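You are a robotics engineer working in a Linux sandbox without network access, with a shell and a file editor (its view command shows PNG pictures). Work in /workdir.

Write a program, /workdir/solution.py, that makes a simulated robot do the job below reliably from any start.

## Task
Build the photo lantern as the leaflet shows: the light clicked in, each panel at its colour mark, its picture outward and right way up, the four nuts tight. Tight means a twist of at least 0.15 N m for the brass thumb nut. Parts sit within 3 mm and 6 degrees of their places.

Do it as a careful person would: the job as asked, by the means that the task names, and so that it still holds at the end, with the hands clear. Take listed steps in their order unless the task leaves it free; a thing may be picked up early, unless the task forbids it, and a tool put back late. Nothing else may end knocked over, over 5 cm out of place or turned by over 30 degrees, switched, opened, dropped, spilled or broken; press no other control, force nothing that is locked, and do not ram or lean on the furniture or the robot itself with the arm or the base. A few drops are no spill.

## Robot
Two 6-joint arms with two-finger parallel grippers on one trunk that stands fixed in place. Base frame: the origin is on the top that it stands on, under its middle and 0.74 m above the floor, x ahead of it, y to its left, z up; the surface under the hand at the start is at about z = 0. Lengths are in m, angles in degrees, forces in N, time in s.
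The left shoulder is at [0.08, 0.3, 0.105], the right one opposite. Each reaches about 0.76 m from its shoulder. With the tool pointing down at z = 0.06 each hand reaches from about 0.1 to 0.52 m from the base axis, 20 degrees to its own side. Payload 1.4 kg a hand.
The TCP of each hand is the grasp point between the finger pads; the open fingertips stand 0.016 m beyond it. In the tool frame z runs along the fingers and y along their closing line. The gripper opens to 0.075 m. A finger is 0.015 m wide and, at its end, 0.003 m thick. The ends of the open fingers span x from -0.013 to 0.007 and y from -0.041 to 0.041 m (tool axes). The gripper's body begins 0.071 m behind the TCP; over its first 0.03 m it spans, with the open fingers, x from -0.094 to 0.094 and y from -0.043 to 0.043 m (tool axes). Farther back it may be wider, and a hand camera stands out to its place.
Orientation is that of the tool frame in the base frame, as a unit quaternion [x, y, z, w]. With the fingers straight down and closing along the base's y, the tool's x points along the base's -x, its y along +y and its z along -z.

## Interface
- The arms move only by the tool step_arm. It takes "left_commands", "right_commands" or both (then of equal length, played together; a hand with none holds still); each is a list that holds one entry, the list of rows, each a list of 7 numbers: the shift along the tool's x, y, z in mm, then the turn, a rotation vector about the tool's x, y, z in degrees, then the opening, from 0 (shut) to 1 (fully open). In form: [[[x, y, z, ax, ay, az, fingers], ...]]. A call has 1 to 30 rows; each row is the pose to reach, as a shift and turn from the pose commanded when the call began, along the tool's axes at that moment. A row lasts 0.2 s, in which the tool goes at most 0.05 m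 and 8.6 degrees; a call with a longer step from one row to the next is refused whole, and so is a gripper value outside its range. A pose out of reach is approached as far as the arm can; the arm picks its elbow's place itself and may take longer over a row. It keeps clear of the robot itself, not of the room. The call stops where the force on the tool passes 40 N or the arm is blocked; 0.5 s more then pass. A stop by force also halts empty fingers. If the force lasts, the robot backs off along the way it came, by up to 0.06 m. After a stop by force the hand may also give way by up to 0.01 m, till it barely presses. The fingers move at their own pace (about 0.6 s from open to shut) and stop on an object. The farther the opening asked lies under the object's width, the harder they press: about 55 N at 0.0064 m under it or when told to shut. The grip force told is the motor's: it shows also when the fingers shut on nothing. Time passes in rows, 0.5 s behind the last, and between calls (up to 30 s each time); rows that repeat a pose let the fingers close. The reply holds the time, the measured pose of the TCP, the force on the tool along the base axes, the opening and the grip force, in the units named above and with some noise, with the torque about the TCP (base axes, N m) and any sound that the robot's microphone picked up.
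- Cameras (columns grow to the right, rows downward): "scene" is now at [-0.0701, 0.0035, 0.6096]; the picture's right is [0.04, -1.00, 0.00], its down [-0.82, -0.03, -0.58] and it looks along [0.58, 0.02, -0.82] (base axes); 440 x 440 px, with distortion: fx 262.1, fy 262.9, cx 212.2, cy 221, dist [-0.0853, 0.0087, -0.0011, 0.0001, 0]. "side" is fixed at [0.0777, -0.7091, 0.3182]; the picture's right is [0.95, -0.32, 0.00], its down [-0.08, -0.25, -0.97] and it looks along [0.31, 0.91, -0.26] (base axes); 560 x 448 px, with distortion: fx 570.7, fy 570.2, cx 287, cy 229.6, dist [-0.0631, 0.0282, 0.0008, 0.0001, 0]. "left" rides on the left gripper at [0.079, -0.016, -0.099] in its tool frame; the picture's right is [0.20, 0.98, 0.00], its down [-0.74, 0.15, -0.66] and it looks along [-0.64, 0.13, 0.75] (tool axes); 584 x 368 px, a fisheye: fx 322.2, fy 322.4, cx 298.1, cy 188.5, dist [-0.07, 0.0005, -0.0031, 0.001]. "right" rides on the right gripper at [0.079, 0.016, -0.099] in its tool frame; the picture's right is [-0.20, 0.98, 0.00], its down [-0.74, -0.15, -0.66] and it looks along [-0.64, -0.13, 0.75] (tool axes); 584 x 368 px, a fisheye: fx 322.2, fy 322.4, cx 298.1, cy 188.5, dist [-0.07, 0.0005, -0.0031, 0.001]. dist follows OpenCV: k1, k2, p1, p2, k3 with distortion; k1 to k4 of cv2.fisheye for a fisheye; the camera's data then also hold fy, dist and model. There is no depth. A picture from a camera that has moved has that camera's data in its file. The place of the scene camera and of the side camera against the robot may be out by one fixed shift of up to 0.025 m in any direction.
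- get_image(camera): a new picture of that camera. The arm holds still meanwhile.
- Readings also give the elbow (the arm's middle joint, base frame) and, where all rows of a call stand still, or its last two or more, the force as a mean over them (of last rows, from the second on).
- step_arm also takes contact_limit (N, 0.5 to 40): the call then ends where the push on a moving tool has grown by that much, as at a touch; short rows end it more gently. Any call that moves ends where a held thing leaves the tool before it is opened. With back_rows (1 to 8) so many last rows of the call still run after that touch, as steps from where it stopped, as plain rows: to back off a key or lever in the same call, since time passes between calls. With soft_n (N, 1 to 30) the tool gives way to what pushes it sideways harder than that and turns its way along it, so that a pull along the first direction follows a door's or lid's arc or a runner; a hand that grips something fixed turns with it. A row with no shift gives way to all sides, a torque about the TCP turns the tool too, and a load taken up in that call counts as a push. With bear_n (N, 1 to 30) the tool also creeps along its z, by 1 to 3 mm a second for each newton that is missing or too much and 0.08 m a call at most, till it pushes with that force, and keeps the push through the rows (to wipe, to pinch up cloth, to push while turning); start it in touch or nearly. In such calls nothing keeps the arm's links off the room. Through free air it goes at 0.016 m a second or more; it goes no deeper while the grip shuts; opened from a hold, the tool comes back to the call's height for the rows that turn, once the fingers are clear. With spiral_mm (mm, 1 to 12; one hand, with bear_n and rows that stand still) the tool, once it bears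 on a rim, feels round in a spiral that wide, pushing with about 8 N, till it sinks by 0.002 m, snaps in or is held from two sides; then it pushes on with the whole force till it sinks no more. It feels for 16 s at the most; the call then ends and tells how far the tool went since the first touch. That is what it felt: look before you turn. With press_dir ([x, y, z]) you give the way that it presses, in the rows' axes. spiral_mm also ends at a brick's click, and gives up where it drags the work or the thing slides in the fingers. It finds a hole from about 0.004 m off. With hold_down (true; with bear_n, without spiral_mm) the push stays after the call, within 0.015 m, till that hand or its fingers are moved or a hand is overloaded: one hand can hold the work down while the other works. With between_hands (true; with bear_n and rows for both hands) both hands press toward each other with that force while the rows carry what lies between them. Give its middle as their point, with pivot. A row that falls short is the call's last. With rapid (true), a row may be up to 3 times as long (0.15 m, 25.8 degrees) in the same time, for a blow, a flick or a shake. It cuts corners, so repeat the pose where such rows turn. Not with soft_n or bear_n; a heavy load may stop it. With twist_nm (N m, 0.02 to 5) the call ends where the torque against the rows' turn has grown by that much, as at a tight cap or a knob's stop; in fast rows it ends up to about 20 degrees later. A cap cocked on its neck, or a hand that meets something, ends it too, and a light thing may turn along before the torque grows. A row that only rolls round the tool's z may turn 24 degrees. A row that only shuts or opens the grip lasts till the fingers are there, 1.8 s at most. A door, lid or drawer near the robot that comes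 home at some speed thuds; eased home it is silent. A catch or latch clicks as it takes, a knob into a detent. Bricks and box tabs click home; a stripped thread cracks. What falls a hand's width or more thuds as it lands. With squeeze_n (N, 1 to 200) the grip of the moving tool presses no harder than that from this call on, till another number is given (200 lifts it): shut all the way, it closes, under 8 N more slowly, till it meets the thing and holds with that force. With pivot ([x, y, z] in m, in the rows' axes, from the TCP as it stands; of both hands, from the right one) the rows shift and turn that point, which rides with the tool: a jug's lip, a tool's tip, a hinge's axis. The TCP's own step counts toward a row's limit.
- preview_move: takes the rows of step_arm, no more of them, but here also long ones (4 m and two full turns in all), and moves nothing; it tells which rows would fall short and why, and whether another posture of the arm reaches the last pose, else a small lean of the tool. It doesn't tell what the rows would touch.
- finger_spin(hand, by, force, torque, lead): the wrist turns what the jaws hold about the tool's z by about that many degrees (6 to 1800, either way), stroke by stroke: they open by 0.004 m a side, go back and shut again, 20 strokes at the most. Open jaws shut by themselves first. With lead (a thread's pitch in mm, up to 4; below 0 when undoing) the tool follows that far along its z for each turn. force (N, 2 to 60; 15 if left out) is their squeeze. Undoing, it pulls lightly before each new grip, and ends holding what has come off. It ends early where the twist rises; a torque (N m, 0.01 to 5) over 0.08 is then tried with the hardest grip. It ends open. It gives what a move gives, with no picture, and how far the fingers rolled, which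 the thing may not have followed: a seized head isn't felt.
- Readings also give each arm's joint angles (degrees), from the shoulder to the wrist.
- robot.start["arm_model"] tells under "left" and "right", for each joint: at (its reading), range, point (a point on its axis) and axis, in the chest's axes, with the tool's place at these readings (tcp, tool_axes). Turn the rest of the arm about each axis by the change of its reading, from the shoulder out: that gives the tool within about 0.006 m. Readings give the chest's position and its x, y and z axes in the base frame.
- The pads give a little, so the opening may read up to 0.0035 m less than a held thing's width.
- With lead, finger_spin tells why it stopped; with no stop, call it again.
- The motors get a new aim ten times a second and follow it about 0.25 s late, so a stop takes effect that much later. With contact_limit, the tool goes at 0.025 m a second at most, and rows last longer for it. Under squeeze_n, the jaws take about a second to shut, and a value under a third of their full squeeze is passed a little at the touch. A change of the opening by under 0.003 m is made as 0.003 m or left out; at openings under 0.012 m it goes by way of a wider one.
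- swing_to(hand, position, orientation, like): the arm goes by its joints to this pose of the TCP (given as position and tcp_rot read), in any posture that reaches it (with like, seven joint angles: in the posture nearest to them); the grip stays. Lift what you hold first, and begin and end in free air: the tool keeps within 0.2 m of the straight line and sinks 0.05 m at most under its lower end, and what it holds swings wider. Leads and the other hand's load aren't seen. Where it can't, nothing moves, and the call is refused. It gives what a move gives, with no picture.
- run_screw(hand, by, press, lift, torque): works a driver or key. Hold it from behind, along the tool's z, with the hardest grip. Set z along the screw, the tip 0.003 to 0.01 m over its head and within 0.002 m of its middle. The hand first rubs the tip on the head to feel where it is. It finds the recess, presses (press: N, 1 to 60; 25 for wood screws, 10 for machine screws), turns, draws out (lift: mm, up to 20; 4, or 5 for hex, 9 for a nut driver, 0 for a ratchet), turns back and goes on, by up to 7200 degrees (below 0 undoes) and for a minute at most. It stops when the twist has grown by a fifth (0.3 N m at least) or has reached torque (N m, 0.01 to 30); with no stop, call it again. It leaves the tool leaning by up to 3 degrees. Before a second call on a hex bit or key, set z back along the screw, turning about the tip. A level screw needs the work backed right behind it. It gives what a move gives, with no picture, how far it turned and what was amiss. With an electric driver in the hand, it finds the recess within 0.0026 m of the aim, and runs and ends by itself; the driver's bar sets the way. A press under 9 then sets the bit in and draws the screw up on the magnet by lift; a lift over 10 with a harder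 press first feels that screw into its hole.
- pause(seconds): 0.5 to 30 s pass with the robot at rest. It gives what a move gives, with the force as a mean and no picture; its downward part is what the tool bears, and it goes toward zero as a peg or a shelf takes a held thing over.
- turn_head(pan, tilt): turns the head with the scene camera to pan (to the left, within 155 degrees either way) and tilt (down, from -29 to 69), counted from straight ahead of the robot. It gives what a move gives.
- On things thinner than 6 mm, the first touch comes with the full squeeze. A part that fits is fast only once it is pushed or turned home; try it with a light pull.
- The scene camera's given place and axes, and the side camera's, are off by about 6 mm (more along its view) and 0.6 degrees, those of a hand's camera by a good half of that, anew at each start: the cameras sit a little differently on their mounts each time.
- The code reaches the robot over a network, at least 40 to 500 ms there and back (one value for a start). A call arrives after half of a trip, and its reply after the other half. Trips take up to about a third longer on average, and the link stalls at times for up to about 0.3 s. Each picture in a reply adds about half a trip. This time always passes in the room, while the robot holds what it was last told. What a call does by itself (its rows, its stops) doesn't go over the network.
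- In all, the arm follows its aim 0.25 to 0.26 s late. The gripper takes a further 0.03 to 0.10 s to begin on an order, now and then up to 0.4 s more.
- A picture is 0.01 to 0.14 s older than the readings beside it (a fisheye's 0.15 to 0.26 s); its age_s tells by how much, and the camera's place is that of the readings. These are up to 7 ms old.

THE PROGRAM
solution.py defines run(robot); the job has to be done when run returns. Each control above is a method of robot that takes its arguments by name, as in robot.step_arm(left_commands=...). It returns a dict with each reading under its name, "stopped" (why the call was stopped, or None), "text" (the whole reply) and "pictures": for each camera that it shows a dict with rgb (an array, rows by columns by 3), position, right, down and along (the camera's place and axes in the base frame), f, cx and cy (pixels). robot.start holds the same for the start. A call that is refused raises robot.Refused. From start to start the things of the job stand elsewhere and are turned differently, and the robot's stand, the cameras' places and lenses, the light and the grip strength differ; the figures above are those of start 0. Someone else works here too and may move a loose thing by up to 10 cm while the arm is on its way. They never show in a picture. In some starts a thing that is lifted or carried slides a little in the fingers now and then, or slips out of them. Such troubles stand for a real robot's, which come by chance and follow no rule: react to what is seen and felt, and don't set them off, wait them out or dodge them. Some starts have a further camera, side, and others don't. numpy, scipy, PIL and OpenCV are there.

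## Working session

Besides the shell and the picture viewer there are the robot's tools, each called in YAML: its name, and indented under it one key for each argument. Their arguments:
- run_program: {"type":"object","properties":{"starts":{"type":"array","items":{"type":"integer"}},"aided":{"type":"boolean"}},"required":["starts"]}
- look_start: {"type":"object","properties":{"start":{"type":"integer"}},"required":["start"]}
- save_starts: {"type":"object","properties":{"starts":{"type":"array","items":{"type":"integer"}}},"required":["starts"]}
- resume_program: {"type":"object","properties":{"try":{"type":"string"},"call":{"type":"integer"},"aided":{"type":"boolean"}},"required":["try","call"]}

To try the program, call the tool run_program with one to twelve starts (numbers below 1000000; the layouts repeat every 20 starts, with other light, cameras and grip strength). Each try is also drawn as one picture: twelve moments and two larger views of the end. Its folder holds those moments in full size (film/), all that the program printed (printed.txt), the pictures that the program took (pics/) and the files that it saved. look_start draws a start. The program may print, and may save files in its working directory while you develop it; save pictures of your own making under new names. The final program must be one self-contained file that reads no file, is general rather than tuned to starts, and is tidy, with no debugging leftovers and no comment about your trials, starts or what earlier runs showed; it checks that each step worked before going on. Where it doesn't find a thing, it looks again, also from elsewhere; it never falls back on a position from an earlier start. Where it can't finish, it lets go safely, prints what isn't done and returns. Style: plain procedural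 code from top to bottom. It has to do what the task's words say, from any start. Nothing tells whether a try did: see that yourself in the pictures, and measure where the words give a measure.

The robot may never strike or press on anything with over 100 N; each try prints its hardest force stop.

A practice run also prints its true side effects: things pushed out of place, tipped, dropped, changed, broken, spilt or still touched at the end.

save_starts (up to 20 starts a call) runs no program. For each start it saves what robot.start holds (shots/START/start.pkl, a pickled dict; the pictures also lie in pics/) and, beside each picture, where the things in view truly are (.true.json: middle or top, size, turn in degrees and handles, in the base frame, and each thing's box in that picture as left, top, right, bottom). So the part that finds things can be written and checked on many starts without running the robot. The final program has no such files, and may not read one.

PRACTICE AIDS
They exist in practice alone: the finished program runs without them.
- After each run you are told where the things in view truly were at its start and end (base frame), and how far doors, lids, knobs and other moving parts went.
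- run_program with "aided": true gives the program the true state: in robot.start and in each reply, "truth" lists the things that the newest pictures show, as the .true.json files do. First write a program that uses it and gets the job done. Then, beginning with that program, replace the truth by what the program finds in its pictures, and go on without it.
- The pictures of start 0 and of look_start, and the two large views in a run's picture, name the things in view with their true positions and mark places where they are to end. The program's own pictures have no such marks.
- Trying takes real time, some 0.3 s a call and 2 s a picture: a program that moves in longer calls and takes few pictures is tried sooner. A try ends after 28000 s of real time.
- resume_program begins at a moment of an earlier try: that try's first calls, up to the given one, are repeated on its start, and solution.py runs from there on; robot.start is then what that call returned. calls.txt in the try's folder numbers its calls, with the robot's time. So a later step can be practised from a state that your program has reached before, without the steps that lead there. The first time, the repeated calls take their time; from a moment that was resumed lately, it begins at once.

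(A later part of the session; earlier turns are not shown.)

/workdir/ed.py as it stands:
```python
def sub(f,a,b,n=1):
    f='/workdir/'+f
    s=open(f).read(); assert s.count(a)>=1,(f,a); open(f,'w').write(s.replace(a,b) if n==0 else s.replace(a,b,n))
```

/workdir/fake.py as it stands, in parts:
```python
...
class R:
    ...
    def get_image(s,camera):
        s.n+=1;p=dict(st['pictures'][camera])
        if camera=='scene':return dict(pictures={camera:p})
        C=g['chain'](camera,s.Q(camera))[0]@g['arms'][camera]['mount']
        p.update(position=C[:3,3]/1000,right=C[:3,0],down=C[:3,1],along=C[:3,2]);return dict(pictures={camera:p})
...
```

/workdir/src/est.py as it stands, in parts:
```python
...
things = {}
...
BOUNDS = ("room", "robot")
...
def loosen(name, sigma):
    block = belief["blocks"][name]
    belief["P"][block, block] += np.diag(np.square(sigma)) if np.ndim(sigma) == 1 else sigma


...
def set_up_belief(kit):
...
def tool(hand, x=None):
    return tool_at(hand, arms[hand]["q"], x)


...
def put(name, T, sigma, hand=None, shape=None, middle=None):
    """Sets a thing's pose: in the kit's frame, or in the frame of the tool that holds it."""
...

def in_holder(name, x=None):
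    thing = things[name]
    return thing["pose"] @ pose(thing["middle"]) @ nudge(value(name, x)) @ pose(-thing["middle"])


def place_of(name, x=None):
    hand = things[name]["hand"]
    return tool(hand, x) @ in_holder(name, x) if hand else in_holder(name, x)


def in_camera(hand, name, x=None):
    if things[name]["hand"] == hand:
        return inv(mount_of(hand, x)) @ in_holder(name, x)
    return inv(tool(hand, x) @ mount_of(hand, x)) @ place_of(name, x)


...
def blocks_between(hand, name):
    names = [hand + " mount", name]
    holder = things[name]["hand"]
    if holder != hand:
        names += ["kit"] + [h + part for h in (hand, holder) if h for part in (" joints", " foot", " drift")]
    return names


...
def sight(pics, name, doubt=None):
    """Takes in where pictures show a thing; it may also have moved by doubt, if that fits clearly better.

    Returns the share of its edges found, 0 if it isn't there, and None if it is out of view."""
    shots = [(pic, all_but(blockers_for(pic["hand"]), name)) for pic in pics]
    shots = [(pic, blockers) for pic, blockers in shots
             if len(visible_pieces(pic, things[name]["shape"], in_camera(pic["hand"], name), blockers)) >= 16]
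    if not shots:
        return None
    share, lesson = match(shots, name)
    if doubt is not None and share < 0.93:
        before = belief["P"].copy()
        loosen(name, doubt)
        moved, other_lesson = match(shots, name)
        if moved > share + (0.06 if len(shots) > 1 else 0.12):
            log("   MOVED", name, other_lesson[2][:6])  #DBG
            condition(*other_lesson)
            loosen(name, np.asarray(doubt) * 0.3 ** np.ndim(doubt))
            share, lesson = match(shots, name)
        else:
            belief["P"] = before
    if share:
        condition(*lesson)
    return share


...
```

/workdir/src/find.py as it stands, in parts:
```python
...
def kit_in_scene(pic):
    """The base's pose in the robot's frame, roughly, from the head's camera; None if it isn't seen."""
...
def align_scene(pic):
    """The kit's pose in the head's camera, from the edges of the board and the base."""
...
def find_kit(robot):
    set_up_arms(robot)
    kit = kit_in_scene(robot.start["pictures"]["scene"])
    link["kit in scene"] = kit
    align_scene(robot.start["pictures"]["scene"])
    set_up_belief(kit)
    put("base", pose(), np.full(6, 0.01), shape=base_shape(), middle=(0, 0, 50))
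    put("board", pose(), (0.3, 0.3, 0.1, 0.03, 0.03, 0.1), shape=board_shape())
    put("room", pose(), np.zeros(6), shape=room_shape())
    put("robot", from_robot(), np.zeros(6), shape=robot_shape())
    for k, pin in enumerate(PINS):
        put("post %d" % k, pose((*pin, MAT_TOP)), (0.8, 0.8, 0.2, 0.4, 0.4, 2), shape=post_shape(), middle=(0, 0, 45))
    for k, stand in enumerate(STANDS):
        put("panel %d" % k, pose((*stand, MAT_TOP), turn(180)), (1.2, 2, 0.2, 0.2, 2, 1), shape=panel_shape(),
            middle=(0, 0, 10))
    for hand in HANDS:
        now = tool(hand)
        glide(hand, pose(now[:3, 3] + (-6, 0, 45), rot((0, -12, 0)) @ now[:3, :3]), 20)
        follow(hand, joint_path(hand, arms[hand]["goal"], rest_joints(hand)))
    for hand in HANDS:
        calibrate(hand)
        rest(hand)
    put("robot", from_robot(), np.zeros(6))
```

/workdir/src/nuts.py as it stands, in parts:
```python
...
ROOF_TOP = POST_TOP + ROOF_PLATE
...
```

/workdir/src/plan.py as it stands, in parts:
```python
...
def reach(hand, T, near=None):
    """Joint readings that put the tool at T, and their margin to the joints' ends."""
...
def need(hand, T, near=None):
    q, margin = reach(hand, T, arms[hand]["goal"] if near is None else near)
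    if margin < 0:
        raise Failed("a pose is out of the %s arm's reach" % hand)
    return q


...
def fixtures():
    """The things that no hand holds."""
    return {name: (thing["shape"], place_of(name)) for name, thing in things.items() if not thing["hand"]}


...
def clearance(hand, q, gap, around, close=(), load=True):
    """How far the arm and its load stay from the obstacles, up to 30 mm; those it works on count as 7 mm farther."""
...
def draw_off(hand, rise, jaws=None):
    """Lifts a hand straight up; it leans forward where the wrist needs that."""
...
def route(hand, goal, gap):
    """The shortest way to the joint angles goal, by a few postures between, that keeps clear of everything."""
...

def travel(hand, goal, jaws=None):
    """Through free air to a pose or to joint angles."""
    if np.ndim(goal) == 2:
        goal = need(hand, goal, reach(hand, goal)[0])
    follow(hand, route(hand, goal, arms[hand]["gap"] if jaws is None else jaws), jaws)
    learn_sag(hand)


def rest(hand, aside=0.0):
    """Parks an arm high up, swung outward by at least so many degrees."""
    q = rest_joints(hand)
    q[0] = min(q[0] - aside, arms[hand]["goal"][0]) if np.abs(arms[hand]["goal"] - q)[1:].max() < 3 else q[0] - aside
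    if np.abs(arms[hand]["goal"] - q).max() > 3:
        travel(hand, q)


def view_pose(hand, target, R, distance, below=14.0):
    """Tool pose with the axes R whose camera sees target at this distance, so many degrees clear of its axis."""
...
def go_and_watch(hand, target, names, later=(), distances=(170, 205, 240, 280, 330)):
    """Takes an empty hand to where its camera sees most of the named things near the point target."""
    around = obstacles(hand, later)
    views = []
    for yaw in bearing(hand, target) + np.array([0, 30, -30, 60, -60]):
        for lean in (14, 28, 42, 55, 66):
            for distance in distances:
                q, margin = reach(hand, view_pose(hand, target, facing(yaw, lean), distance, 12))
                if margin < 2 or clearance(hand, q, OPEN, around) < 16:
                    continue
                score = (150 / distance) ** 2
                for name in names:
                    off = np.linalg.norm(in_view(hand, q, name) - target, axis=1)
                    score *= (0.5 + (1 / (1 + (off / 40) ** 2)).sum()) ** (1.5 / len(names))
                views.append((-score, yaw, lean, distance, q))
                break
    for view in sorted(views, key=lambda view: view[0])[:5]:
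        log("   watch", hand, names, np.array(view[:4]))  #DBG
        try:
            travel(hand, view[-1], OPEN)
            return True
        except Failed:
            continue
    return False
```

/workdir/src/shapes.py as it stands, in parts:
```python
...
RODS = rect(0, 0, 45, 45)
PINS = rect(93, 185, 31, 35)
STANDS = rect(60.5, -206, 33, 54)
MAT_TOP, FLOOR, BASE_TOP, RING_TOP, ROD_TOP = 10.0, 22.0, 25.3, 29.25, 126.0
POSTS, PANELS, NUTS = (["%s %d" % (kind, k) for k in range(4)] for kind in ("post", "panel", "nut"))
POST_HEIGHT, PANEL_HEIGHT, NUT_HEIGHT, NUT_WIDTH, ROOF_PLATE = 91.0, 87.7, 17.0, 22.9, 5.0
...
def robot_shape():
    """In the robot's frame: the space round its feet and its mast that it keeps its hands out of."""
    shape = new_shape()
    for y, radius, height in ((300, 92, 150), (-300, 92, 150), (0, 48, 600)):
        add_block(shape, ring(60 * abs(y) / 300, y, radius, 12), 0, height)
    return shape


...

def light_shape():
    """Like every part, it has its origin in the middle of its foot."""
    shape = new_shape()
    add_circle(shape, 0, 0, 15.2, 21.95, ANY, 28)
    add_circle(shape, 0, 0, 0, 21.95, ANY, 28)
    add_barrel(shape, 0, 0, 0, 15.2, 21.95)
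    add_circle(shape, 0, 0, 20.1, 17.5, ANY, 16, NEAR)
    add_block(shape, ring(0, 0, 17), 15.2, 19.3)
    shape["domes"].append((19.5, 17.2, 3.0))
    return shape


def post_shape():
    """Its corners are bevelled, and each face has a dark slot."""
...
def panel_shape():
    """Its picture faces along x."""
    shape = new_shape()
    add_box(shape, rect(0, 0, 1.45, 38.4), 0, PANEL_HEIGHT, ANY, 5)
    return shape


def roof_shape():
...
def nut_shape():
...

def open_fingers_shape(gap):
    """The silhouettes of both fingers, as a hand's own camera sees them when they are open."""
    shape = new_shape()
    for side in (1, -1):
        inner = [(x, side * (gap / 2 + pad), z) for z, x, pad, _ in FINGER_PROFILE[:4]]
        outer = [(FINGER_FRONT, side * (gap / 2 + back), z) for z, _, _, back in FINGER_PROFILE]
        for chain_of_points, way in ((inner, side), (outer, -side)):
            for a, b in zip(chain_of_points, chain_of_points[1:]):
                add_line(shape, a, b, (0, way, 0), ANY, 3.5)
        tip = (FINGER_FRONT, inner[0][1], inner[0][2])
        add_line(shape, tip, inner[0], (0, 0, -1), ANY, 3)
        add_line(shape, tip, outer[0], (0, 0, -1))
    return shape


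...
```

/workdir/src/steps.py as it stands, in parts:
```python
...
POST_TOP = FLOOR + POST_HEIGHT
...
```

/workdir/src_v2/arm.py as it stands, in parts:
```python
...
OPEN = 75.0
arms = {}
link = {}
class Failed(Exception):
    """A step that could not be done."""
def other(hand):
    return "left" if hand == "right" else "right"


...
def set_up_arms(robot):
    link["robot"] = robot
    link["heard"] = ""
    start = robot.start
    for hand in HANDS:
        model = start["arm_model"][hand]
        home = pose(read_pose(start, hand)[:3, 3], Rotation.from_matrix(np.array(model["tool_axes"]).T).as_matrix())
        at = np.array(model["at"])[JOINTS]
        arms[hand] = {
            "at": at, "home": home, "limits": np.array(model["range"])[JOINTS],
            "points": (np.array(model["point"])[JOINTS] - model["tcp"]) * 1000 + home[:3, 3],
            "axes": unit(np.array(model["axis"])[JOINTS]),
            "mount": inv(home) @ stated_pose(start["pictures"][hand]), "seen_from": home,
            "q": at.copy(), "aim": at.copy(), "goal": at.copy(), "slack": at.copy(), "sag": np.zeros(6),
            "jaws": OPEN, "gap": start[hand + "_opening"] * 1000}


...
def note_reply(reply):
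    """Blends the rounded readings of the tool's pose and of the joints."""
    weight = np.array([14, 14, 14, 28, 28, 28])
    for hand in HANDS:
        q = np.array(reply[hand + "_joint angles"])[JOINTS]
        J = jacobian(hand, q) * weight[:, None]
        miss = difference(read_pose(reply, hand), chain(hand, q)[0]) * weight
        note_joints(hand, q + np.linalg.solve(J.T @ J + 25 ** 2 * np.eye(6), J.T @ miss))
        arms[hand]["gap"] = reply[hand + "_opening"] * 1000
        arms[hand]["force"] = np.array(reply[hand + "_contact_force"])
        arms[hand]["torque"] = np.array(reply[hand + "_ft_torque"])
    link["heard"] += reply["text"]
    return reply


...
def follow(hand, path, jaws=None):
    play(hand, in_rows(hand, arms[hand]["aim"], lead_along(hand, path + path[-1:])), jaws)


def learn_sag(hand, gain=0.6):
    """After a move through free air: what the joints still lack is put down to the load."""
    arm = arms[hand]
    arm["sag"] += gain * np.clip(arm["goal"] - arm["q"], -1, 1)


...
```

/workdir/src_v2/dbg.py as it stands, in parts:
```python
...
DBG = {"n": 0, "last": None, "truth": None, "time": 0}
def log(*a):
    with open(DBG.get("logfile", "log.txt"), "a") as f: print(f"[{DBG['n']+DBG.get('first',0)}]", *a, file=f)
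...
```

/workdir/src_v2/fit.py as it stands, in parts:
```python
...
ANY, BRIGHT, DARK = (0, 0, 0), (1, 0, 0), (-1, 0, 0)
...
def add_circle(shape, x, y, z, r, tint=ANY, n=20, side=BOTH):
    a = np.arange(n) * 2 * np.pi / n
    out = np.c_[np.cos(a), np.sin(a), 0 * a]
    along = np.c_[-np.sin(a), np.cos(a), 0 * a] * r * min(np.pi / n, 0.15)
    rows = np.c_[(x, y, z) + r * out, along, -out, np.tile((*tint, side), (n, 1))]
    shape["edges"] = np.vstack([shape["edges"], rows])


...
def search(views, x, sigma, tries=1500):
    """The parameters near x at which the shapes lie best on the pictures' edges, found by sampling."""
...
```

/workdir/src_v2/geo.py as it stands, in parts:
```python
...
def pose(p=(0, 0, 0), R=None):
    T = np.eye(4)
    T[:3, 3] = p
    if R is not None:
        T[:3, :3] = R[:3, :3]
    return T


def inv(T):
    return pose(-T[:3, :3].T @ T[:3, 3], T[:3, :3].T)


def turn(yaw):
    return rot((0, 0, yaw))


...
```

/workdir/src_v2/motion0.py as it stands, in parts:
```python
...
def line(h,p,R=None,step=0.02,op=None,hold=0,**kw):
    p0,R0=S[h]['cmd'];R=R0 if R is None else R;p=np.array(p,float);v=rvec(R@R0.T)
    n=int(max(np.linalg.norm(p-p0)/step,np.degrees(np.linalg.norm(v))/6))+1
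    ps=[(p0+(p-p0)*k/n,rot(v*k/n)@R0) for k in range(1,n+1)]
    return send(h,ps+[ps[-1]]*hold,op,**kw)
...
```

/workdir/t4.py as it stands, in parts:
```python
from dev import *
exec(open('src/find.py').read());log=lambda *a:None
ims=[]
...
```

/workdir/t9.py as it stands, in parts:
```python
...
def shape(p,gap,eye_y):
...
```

```bash
cd /workdir && python3 - <<'E'
import re,glob,numpy as np
seqs=[]
for f in glob.glob('runs/019_*/log.txt')+glob.glob('runs/017_*/log.txt'):
    cur=None
    for l in open(f):
        m=re.search(r'\] grip (\w+)',l)
        if m: cur=[m[1]];seqs.append(cur)
        m=re.search(r'arrived \[(.*)\]',l)
        if m and cur is not None: cur.append(np.array(m[1].split(),float)[:3])
for kind in ('light','post','panel','roof','nut'):
    S=[s[1:] for s in seqs if s[0]==kind and len(s)>1]
    for k in range(3):
        E=np.array([s[k] for s in S if len(s)>k])
        if len(E):
            n=np.linalg.norm(E,axis=1);print(kind,k,len(E),'mean',E.mean(0).round(1),'sd',E.std(0).round(1),'norm pct',np.percentile(n,[50,80,95,100]).round(1))
E
```

```text
light 0 17 mean [-0.1 -0.   0.1] sd [1.2 1.2 2. ] norm pct [1.7 3.1 5.1 5.2]
light 1 8 mean [0.2 0.6 0.7] sd [0.9 0.2 1.7] norm pct [1.7 2.8 3.1 3.2]
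light 2 3 mean [0.4 0.7 0.4] sd [2.  1.5 1. ] norm pct [2.5 3.4 3.9 4.1]
post 0 66 mean [-0.1  0.1  0.1] sd [0.7 1.  1. ] norm pct [1.4 2.  2.5 3.5]
post 1 19 mean [ 0.2 -0.   0.2] sd [0.8 0.9 1. ] norm pct [1.3 1.9 2.4 3.2]
post 2 1 mean [0.  0.6 0.8] sd [0. 0. 0.] norm pct [1. 1. 1. 1.]
panel 0 48 mean [ 0.4 -0.2  0.2] sd [1.  1.  1.3] norm pct [1.9 2.5 3.  3.4]
panel 1 27 mean [-0.2 -0.  -0. ] sd [1.1 0.9 1.7] norm pct [1.8 2.7 3.7 5.1]
panel 2 6 mean [-0.4  0.1  0.6] sd [1.  0.9 1.7] norm pct [2.1 2.7 3.3 3.5]
roof 0 11 mean [0.4 0.1 0.2] sd [0.8 0.7 0.7] norm pct [1.  1.5 2.3 2.7]
roof 1 2 mean [ 0.3 -0.9 -3.5] sd [0.  0.7 4.3] norm pct [4.4 6.5 7.6 7.9]
roof 2 1 mean [-0.1  1.1  1.3] sd [0. 0. 0.] norm pct [1.7 1.7 1.7 1.7]
nut 0 46 mean [ 0.1 -0.2 -0.5] sd [1.  0.8 2.3] norm pct [1.6 2.4 7.3 7.5]
nut 1 17 mean [-0.3  0.1 -2.3] sd [1.  1.1 3.4] norm pct [2.1 7.2 7.6 7.6]
nut 2 8 mean [ 0.1 -0.5 -3.6] sd [1.  0.8 4. ] norm pct [5.1 7.4 7.8 7.9]
```

```bash
cd /workdir && for d in runs/019_*; do echo "$(grep -E '\] light' $d/log.txt | head -1 | sed -E 's/ +/ /g' | cut -c1-45) | $(grep -E '   press' $d/log.txt | tail -1 | awk '{print $3}') | $(grep -m1 heard $d/log.txt | sed -E 's/ +/ /g' | cut -c1-80) | $(grep -m1 'PLACED light' $d/log.txt | sed -E 's/ +/ /g' | cut -d'[' -f3)"; done; grep -h -E "where it had been|wasn't found" runs/01[679]_*/log.txt | head; grep -B6 -A3 "arrived.*-7\.[0-9]* " runs/01[79]_*/log.txt | grep -E "grip roof" | head -3; python3 - <<'E'
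import re,glob,numpy as np
for kind in ('light','post','panel','roof','nut'):
    E=[]
    for f in glob.glob('runs/019_*/log.txt'):
        for l in open(f):
            m=re.search(r'PLACED %s( \d)? ([\d.]+) \[(.*)\]'%kind,l)
            if m and float(m[2])>0:E.append(np.array(m[3].split(),float))
    E=np.array(E);print(kind,len(E),E.mean(0).round(1),E.std(0).round(1),E.min(0)[:3],E.max(0)[:3])
E
```

```text
[57] light [ 0.04 0.19 2.63 0.07 0.34 -0.28] | 25 | [62] TEXT ['heard: snap'] |  0.01 -0.18 1.34 0.22 0.05 -0.24]
[63] light [ 0.16 -0.04 1.85 0.11 0.13 0.2 ] | 19 | [67] TEXT ['heard: snap'] | -0.01 0.02 1.49 -0.11 0.51 0.02]
[60] light [0. 0.34 2.61 0.21 0.11 0.22] | 19 | [64] TEXT ['heard: snap'] |  0.02 0.16 1.26 0.57 0.15 -0.05]
[84] light [ 0.13 0.22 3.02 -0.15 0.15 0.11] | 19 | [88] TEXT ['heard: snap'] |  0.14 0.14 1.57 0.14 -0.44 -0.03]
[61] light [-0.95 -0.22 2.49 -0.07 0.4 0.05] | 19 | [65] TEXT ['heard: snap'] |  0.11 0.21 1.64 0.64 -0.55 -0.1 ]
[52] light [ 0.32 -0.41 1.98 0.14 0.23 -0.18] | 19 | [56] TEXT ['heard: snap'] |  0.03 -0.05 1.13 -0.02 0.3 -0.01]
[57] light [ 0.02 -1. 2.84 0.15 0.2 -0.02] | 19 | [61] TEXT ['heard: snap'] |  0.17 -0.17 1.22 -0.37 -0.13 0.03]
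[70] light [ 0.19 -0.63 2.61 -0.27 0.18 0.09] | 19 | [74] TEXT ['heard: snap'] |  0.14 0.36 1.15 0.69 0.22 -0.16]
[69] light [-0.33 -0.47 2.49 0.08 0.2 -0.18] | 12 | [73] TEXT ['heard: snap', 'stops so far: 1', 'stopped in row 3 (left hand): the  | 
[67] light [-0.23 -0.33 1.85 -0.07 0.26 -0.03 | 19 | [71] TEXT ['heard: snap'] |  0.03 0.17 1.51 0.53 -0.97 0.1 ]
[56] light [ 0.23 0.15 3.02 0.11 0.37 -0.16] | 19 | [60] TEXT ['heard: snap'] |  0.08 -0.19 1.17 -0.22 -0.04 0.01]
[59] light [ 0.13 -0.42 2.81 -0.04 0.17 -0.13 | 19 | [63] TEXT ['heard: snap'] |  0.06 -0.12 1.06 -0.16 0.23 0.02]
[577] FAILED the nut 2 wasn't where it had been
[416] FAILED the nut 0 wasn't where it had been
[672] FAILED the nut 3 wasn't where it had been
[679] FAILED the nut 3 wasn't where it had been
[170] FAILED the light wasn't found
[264] FAILED the light wasn't found
[371] FAILED the light wasn't found
    raise Failed("the %s wasn't found" % name)
<run_path>.Failed: the light wasn't found
light 11 [ 0.1  0.   1.3  0.2 -0.1 -0. ] [0.1 0.2 0.2 0.4 0.4 0.1] [-0.01 -0.19  1.06] [0.17 0.36 1.64]
post 43 [ 0.  -0.1 -0.1  0.  -0.1  0. ] [0.4 0.5 0.2 0.2 0.1 0.6] [-0.86 -1.27 -0.64] [0.81 1.77 0.79]
panel 40 [ 0.   0.2 -0.7  0.1 -0.1  0. ] [0.6 0.5 1.  0.5 0.4 0.1] [-0.72 -0.36 -5.4 ] [2.88 2.04 1.23]
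roof 7 [ 0.1 -0.4 -0.1  0.  -0.1 -0.1] [0.4 0.6 0.2 0.  0.  0.2] [-0.54 -1.15 -0.41] [0.68 0.77 0.14]
nut 55 [ 0.1 -0.2  0.7  0.   0.   0. ] [0.3 0.4 1.1 0.4 0.3 0.1] [-1.01 -1.18 -0.6 ] [0.84 0.6  5.84]
```

```bash
cd /workdir && rm -rf src_v3 && cp -r src src_v3 && cat > /tmp/e1.py <<'E'
from ed import sub
# ---- shapes
sub('src/shapes.py','((300, 92, 150), (-300, 92, 150), (0, 48, 600))','((300, 80, 140), (-300, 80, 140), (0, 48, 600))')
sub('src/shapes.py','''def light_shape():''','''def add_rod_ends(shape):
    """Under the roof little else is seen of the base, so the ends of its rods get more edges."""
    for x, y in RODS:
        add_circle(shape, x, y, ROD_TOP, 2, ANY, 12)
        for z in (119, 120.5, 122):
            shape["barrels"].append((x, y, z, z + 3.5, 2, ANY, False))


def light_shape():''')
sub('src/shapes.py','''def open_fingers_shape(gap):''','''# For each kind of part: its shape; the height of its grip and its width there; whether it has flat faces there;
# how much wider the fingers open for it; and the doubt of its pose (mm, degrees) where it lies and where it belongs.
KINDS = {
    "light": dict(shape=light_shape(), grip=15.5, width=44.0, flat=False, spare=14.0,
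                  doubt=(3, 3, 0.2, 0.2, 0.2, 0.1), seat=(0.5, 0.5, 1, 1.5, 1.5, 0.1)),
    "post": dict(shape=post_shape(), grip=45.5, width=20.0, flat=True, spare=14.0,
                 doubt=(1, 1, 0.2, 0.3, 0.3, 2), seat=(0.6, 0.6, 0.5, 0.4, 0.4, 2)),
    "panel": dict(shape=panel_shape(), grip=70.0, width=3.0, flat=True, spare=14.0,
                  doubt=(1, 1.5, 0.2, 0.2, 1.5, 1), seat=(0.5, 0.6, 1, 0.2, 0.3, 0.5)),
    "roof": dict(shape=roof_shape(), grip=29.0, width=20.0, flat=False, spare=14.0,
                 doubt=(2, 2, 1, 1, 1, 2), seat=(0.8, 0.8, 1, 0.5, 0.5, 0.8)),
    "nut": dict(shape=nut_shape(), grip=12.0, width=NUT_WIDTH, flat=False, spare=10.0,
                doubt=(2, 2, 0.3, 0.3, 0.3, 1), seat=(0.5, 0.5, 1.5, 0.7, 0.7, 0.1))}


def kind_of(name):
    return name.split()[0]


def open_fingers_shape(gap):''')
sub('src/shapes.py','''POSTS, PANELS, NUTS =''','''LIGHT_SEAT, POST_TOP, ROOF_TOP = 26.5, 113.0, 118.0
POSTS, PANELS, NUTS =''')
# ---- est
sub('src/est.py','''def in_holder(name, x=None):''','''def holder(name):
    return things[name]["hand"] if name in things else None


def along_axes(T, sigma):
    """The covariance of a thing at T whose spread is given along the axes of the frame that T is in."""
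    R = np.kron(np.eye(2), T[:3, :3])
    return R.T @ np.diag(np.square(sigma)) @ R


def doubt_of(name, sigma):
    """That covariance for a known thing: along the tool's axes if it is held, else along the kit's."""
    return along_axes(things[name]["pose"], sigma)


def in_holder(name, x=None):''')
sub('src/est.py','''    hand = things[name]["hand"]
    return tool(hand, x) @''','''    hand = holder(name)
    return tool(hand, x) @''')
sub('src/est.py','''    if things[name]["hand"] == hand:
        return inv(mount_of''','''    if holder(name) == hand:
        return inv(mount_of''')
sub('src/est.py','''    holder = things[name]["hand"]
    if holder != hand:
        names += ["kit"] + [h + part for h in (hand, holder) if h''','''    if holder(name) != hand:
        names += ["kit"] + [h + part for h in (hand, holder(name)) if h''')
sub('src/est.py','''loosen(name, np.asarray(doubt) * 0.3 ** np.ndim(doubt))''','''loosen(name, doubt * 0.3 ** 2)''')
sub('src/est.py','''it may also have moved by doubt, if that fits clearly better.''','''it may have moved by doubt, a covariance, if that fits clearly better.''')
# ---- plan
sub('src/plan.py','''def travel(hand, goal, jaws=None):
    """Through free air to a pose or to joint angles."""
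    if np.ndim(goal) == 2:
        goal = need(hand, goal, reach(hand, goal)[0])
    follow(hand, route(hand, goal, arms[hand]["gap"] if jaws is None else jaws), jaws)
    learn_sag(hand)


def rest(hand, aside=0.0):''','''def load_of(hand):
    return [name for name in things if holder(name) == hand]


def come_clear(hand):
    """Lifts a hand straight up for as long as it, or what it holds, is within something."""
    around = {name: part for name, part in fixtures().items() if name not in BOUNDS}
    for _ in range(6):
        if clearance(hand, arms[hand]["goal"], arms[hand]["gap"], around) < min(
                0, clearance(hand, arms[hand]["goal"], arms[hand]["gap"], {})):
            log("   come clear", hand)  #DBG
            draw_off(hand, 20)


def travel(hand, goal, jaws=None, make_way=True):
    """Through free air to a pose or to joint angles; the other arm is parked first if it is in the way."""
    if np.ndim(goal) == 2:
        goal = need(hand, goal, reach(hand, goal)[0])
    come_clear(hand)
    gap = arms[hand]["gap"] if jaws is None else jaws
    try:
        path = route(hand, goal, gap)
    except Failed:
        if not make_way or load_of(other(hand)):
            raise
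        log("   make way", hand)  #DBG
        rest(other(hand), 40, False)
        path = route(hand, goal, gap)
    follow(hand, path, jaws)
    learn_sag(hand)


def rest(hand, aside=0.0, make_way=True):''')
sub('src/plan.py','''        travel(hand, q)


def view_pose''','''        travel(hand, q, None, make_way)


def view_pose''')
sub('src/plan.py','travel(hand, view[-1], OPEN)','travel(hand, view[-1], OPEN, False)')
# ---- arm
sub('src/arm.py','''    link["heard"] = ""\n''','''    link["snapped"] = False\n''')
sub('src/arm.py','''    link["heard"] += reply["text"]\n''','''    sounds = " ".join(line for line in reply["text"].splitlines() if line.startswith("heard"))
    link["snapped"] |= "snap" in sounds or "click" in sounds\n''')
# ---- find
sub('src/find.py','''    kit = kit_in_scene(robot.start["pictures"]["scene"])
    link["kit in scene"] = kit
    align_scene(robot.start["pictures"]["scene"])
    set_up_belief(kit)''','''    for gaze in (None, (0, 55), (0, 42), (25, 52), (-25, 52)):
        if gaze:
            robot.turn_head(pan=gaze[0], tilt=gaze[1])
        pic = dict((robot.get_image(camera="scene") if gaze else robot.start)["pictures"]["scene"])
        kit = kit_in_scene(pic)
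        if kit is not None:
            break
    else:
        raise Failed("the lantern's base wasn't found")
    link["kit in scene"] = kit
    align_scene(pic)
    set_up_belief(kit)''')
sub('src/find.py','''    for k, pin in enumerate(PINS):
        put("post %d" % k, pose((*pin, MAT_TOP)), (0.8, 0.8, 0.2, 0.4, 0.4, 2), shape=post_shape(), middle=(0, 0, 45))
    for k, stand in enumerate(STANDS):
        put("panel %d" % k, pose((*stand, MAT_TOP), turn(180)), (1.2, 2, 0.2, 0.2, 2, 1), shape=panel_shape(),
            middle=(0, 0, 10))''','''    for name, pin in zip(POSTS, PINS):
        put(name, pose((*pin, MAT_TOP)), (0.8, 0.8, 0.2, 0.4, 0.4, 2), None, KINDS["post"]["shape"], (0, 0, 45))
    for name, stand in zip(PANELS, STANDS):
        put(name, pose((*stand, MAT_TOP), turn(180)), (1.2, 2, 0.2, 0.2, 2, 1), None, KINDS["panel"]["shape"], (0, 0, 10))''')
E
python3 /tmp/e1.py; cat ed.py; cat fk.sh; sed -n 1,60p fake.py 2>/dev/null | cut -c1-200
```

```text
def sub(f,a,b,n=1):
    f='/workdir/'+f
    s=open(f).read(); assert s.count(a)>=1,(f,a); open(f,'w').write(s.replace(a,b) if n==0 else s.replace(a,b,n))
#!/bin/bash
# fk.sh layouts...: dry runs, two at a time
export OMP_NUM_THREADS=1
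printf '%s\n' "$@" | xargs -P2 -I{} sh -c "(timeout 400 python3 /workdir/fake.py {} 1 | head -2 | tr '\n' ' '; grep -E 'FAILED|grip|sweep|stand' /tmp/f{}/log.txt | sed -E 's/^\[[0-9]+\] //; s/(\.[0-9]{2})[0-9]+/\1/g; s/fingers.*//; s/grip //; s/(sweep \w+) \[ *(\S+) +(\S+) *\] \[ *(\S+).*/\1 \3 \2..\4/; s/ +/ /g' | tr '\n' '|'; echo) > /tmp/o{}.txt 2>&1"
for n in "$@"; do echo "== $n $(cat /tmp/o$n.txt)"; done
"""dry run of solution.py on an arm with plain deadband and static pictures (checks reach and syntax)"""
import sys,pickle,numpy as np,os,json
g={};exec(compile(open('/workdir/solution.py').read(),'solution.py','exec'),g)
st=pickle.load(open(f'/workdir/shots/{sys.argv[1]}/start.pkl','rb'))
os.makedirs('/tmp/f'+sys.argv[1]+'',exist_ok=True);os.chdir('/tmp/f'+sys.argv[1]+'');open('log.txt','w')
class R:
    start=st;Refused=ValueError
    def __init__(s): s.T={h:g['read_pose'](st,h) for h in g['HANDS']};s.op={h:.075 for h in s.T};s.t=0;s.w={};s.q={};s.a={};s.n=0
    def Q(s,h):
        if h not in s.q:s.q[h]=g['arms'][h]['at'].copy();s.a[h]=s.q[h].copy()
        return s.q[h]
    def rep(s):
        r=dict(stopped=None,text='click',time=s.t);s.n+=1
        for h in s.T:
            q=s.Q(h);T=g['chain'](h,q)[0]
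            r.update({h+'_position':T[:3,3]/1000,h+'_tcp_rot':g['Rotation'].from_matrix(T[:3,:3]).as_quat(),h+'_joint angles':np.insert(q,2,0),h+'_opening':s.op[h],h+'_contact_force':[0,0,0],h+'_gripp
        return r
    def pause(s,**k):return s.rep()
    def step_arm(s,**k):
        s.fast=getattr(s,'fast',0)+bool(k.get('rapid'))
        for h in s.T:
            if h+'_commands' in k:
                s.last=h
                s.Q(h);rows=np.array(k[h+'_commands'][0]);s.t+=len(rows)*.2+.5
                for row in rows:
                    s.a[h]=g['solve'](h,lambda q:g['chain'](h,q)[0],s.T[h]@g['nudge'](row),s.a[h])[0]
                    s.q[h]=np.clip(s.q[h],s.a[h]-g['FRICTION'],s.a[h]+g['FRICTION'])
                    s.op[h]=row[6]*.075 if row[6]>0 else g['DBG'].get('width',0)/1000
                s.T[h]=s.T[h]@g['nudge'](rows[-1]);assert len(rows)<=30 and np.linalg.norm(np.diff(np.vstack([np.zeros(7),rows]),axis=0)[:,3:6],axis=1).max()<(25 if k.get('rapid') else 8.6)
        return s.rep()
    def get_image(s,camera):
        s.n+=1;p=dict(st['pictures'][camera])
        if camera=='scene':return dict(pictures={camera:p})
        C=g['chain'](camera,s.Q(camera))[0]@g['arms'][camera]['mount']
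        p.update(position=C[:3,3]/1000,right=C[:3,0],down=C[:3,1],along=C[:3,2]);return dict(pictures={camera:p})
st['truth']=json.load(open(f'/workdir/shots/{sys.argv[1]}/pics/000_scene.true.json'))['things']
b=[o for o in st['truth'] if o['name']=='lantern base'][0]['centre']
g['spot_base']=lambda p:True;g['sight']=lambda *a,**k:1.0;g['match']=lambda *a:(1.0,None);g['kit_in_scene']=lambda p:g['pose']((b[0]*1000,b[1]*1000,0));g['DBG']['fake']=True
pick=g['pick']
def p2(hand,name,G,width,*a,**k):g['DBG']['width']=width;return pick(hand,name,G,width,*a,**k)
g['pick']=p2
sv=g['spots_in']
def spots(pic,T,f,*a):
    r=sv(pic,T,f,*a)
    if f is not g['nut_score']:return r
    tr=[g['carry'](g['from_robot'](),np.array(o['centre'])*1000) for o in st['truth'] if 'nut' in o['name']]
    r=[x for x in r if min(np.hypot(*(x[:2]-t[:2])) for t in tr)<15];n=sum(k.startswith('nut') and g['place_of'](k)[2,3]>90 for k in g['things']);r.sort(key=lambda x:x[1]);return r[n:]
g['spots_in']=spots
r=R();g['run'](r);print('time',round(r.t),'calls',r.n);print(''.join(l for l in open('log.txt') if not any(w in l for w in('survey','  [',' [ ','stroke','scene','TEXT','home','lower','arrived','sank',
```

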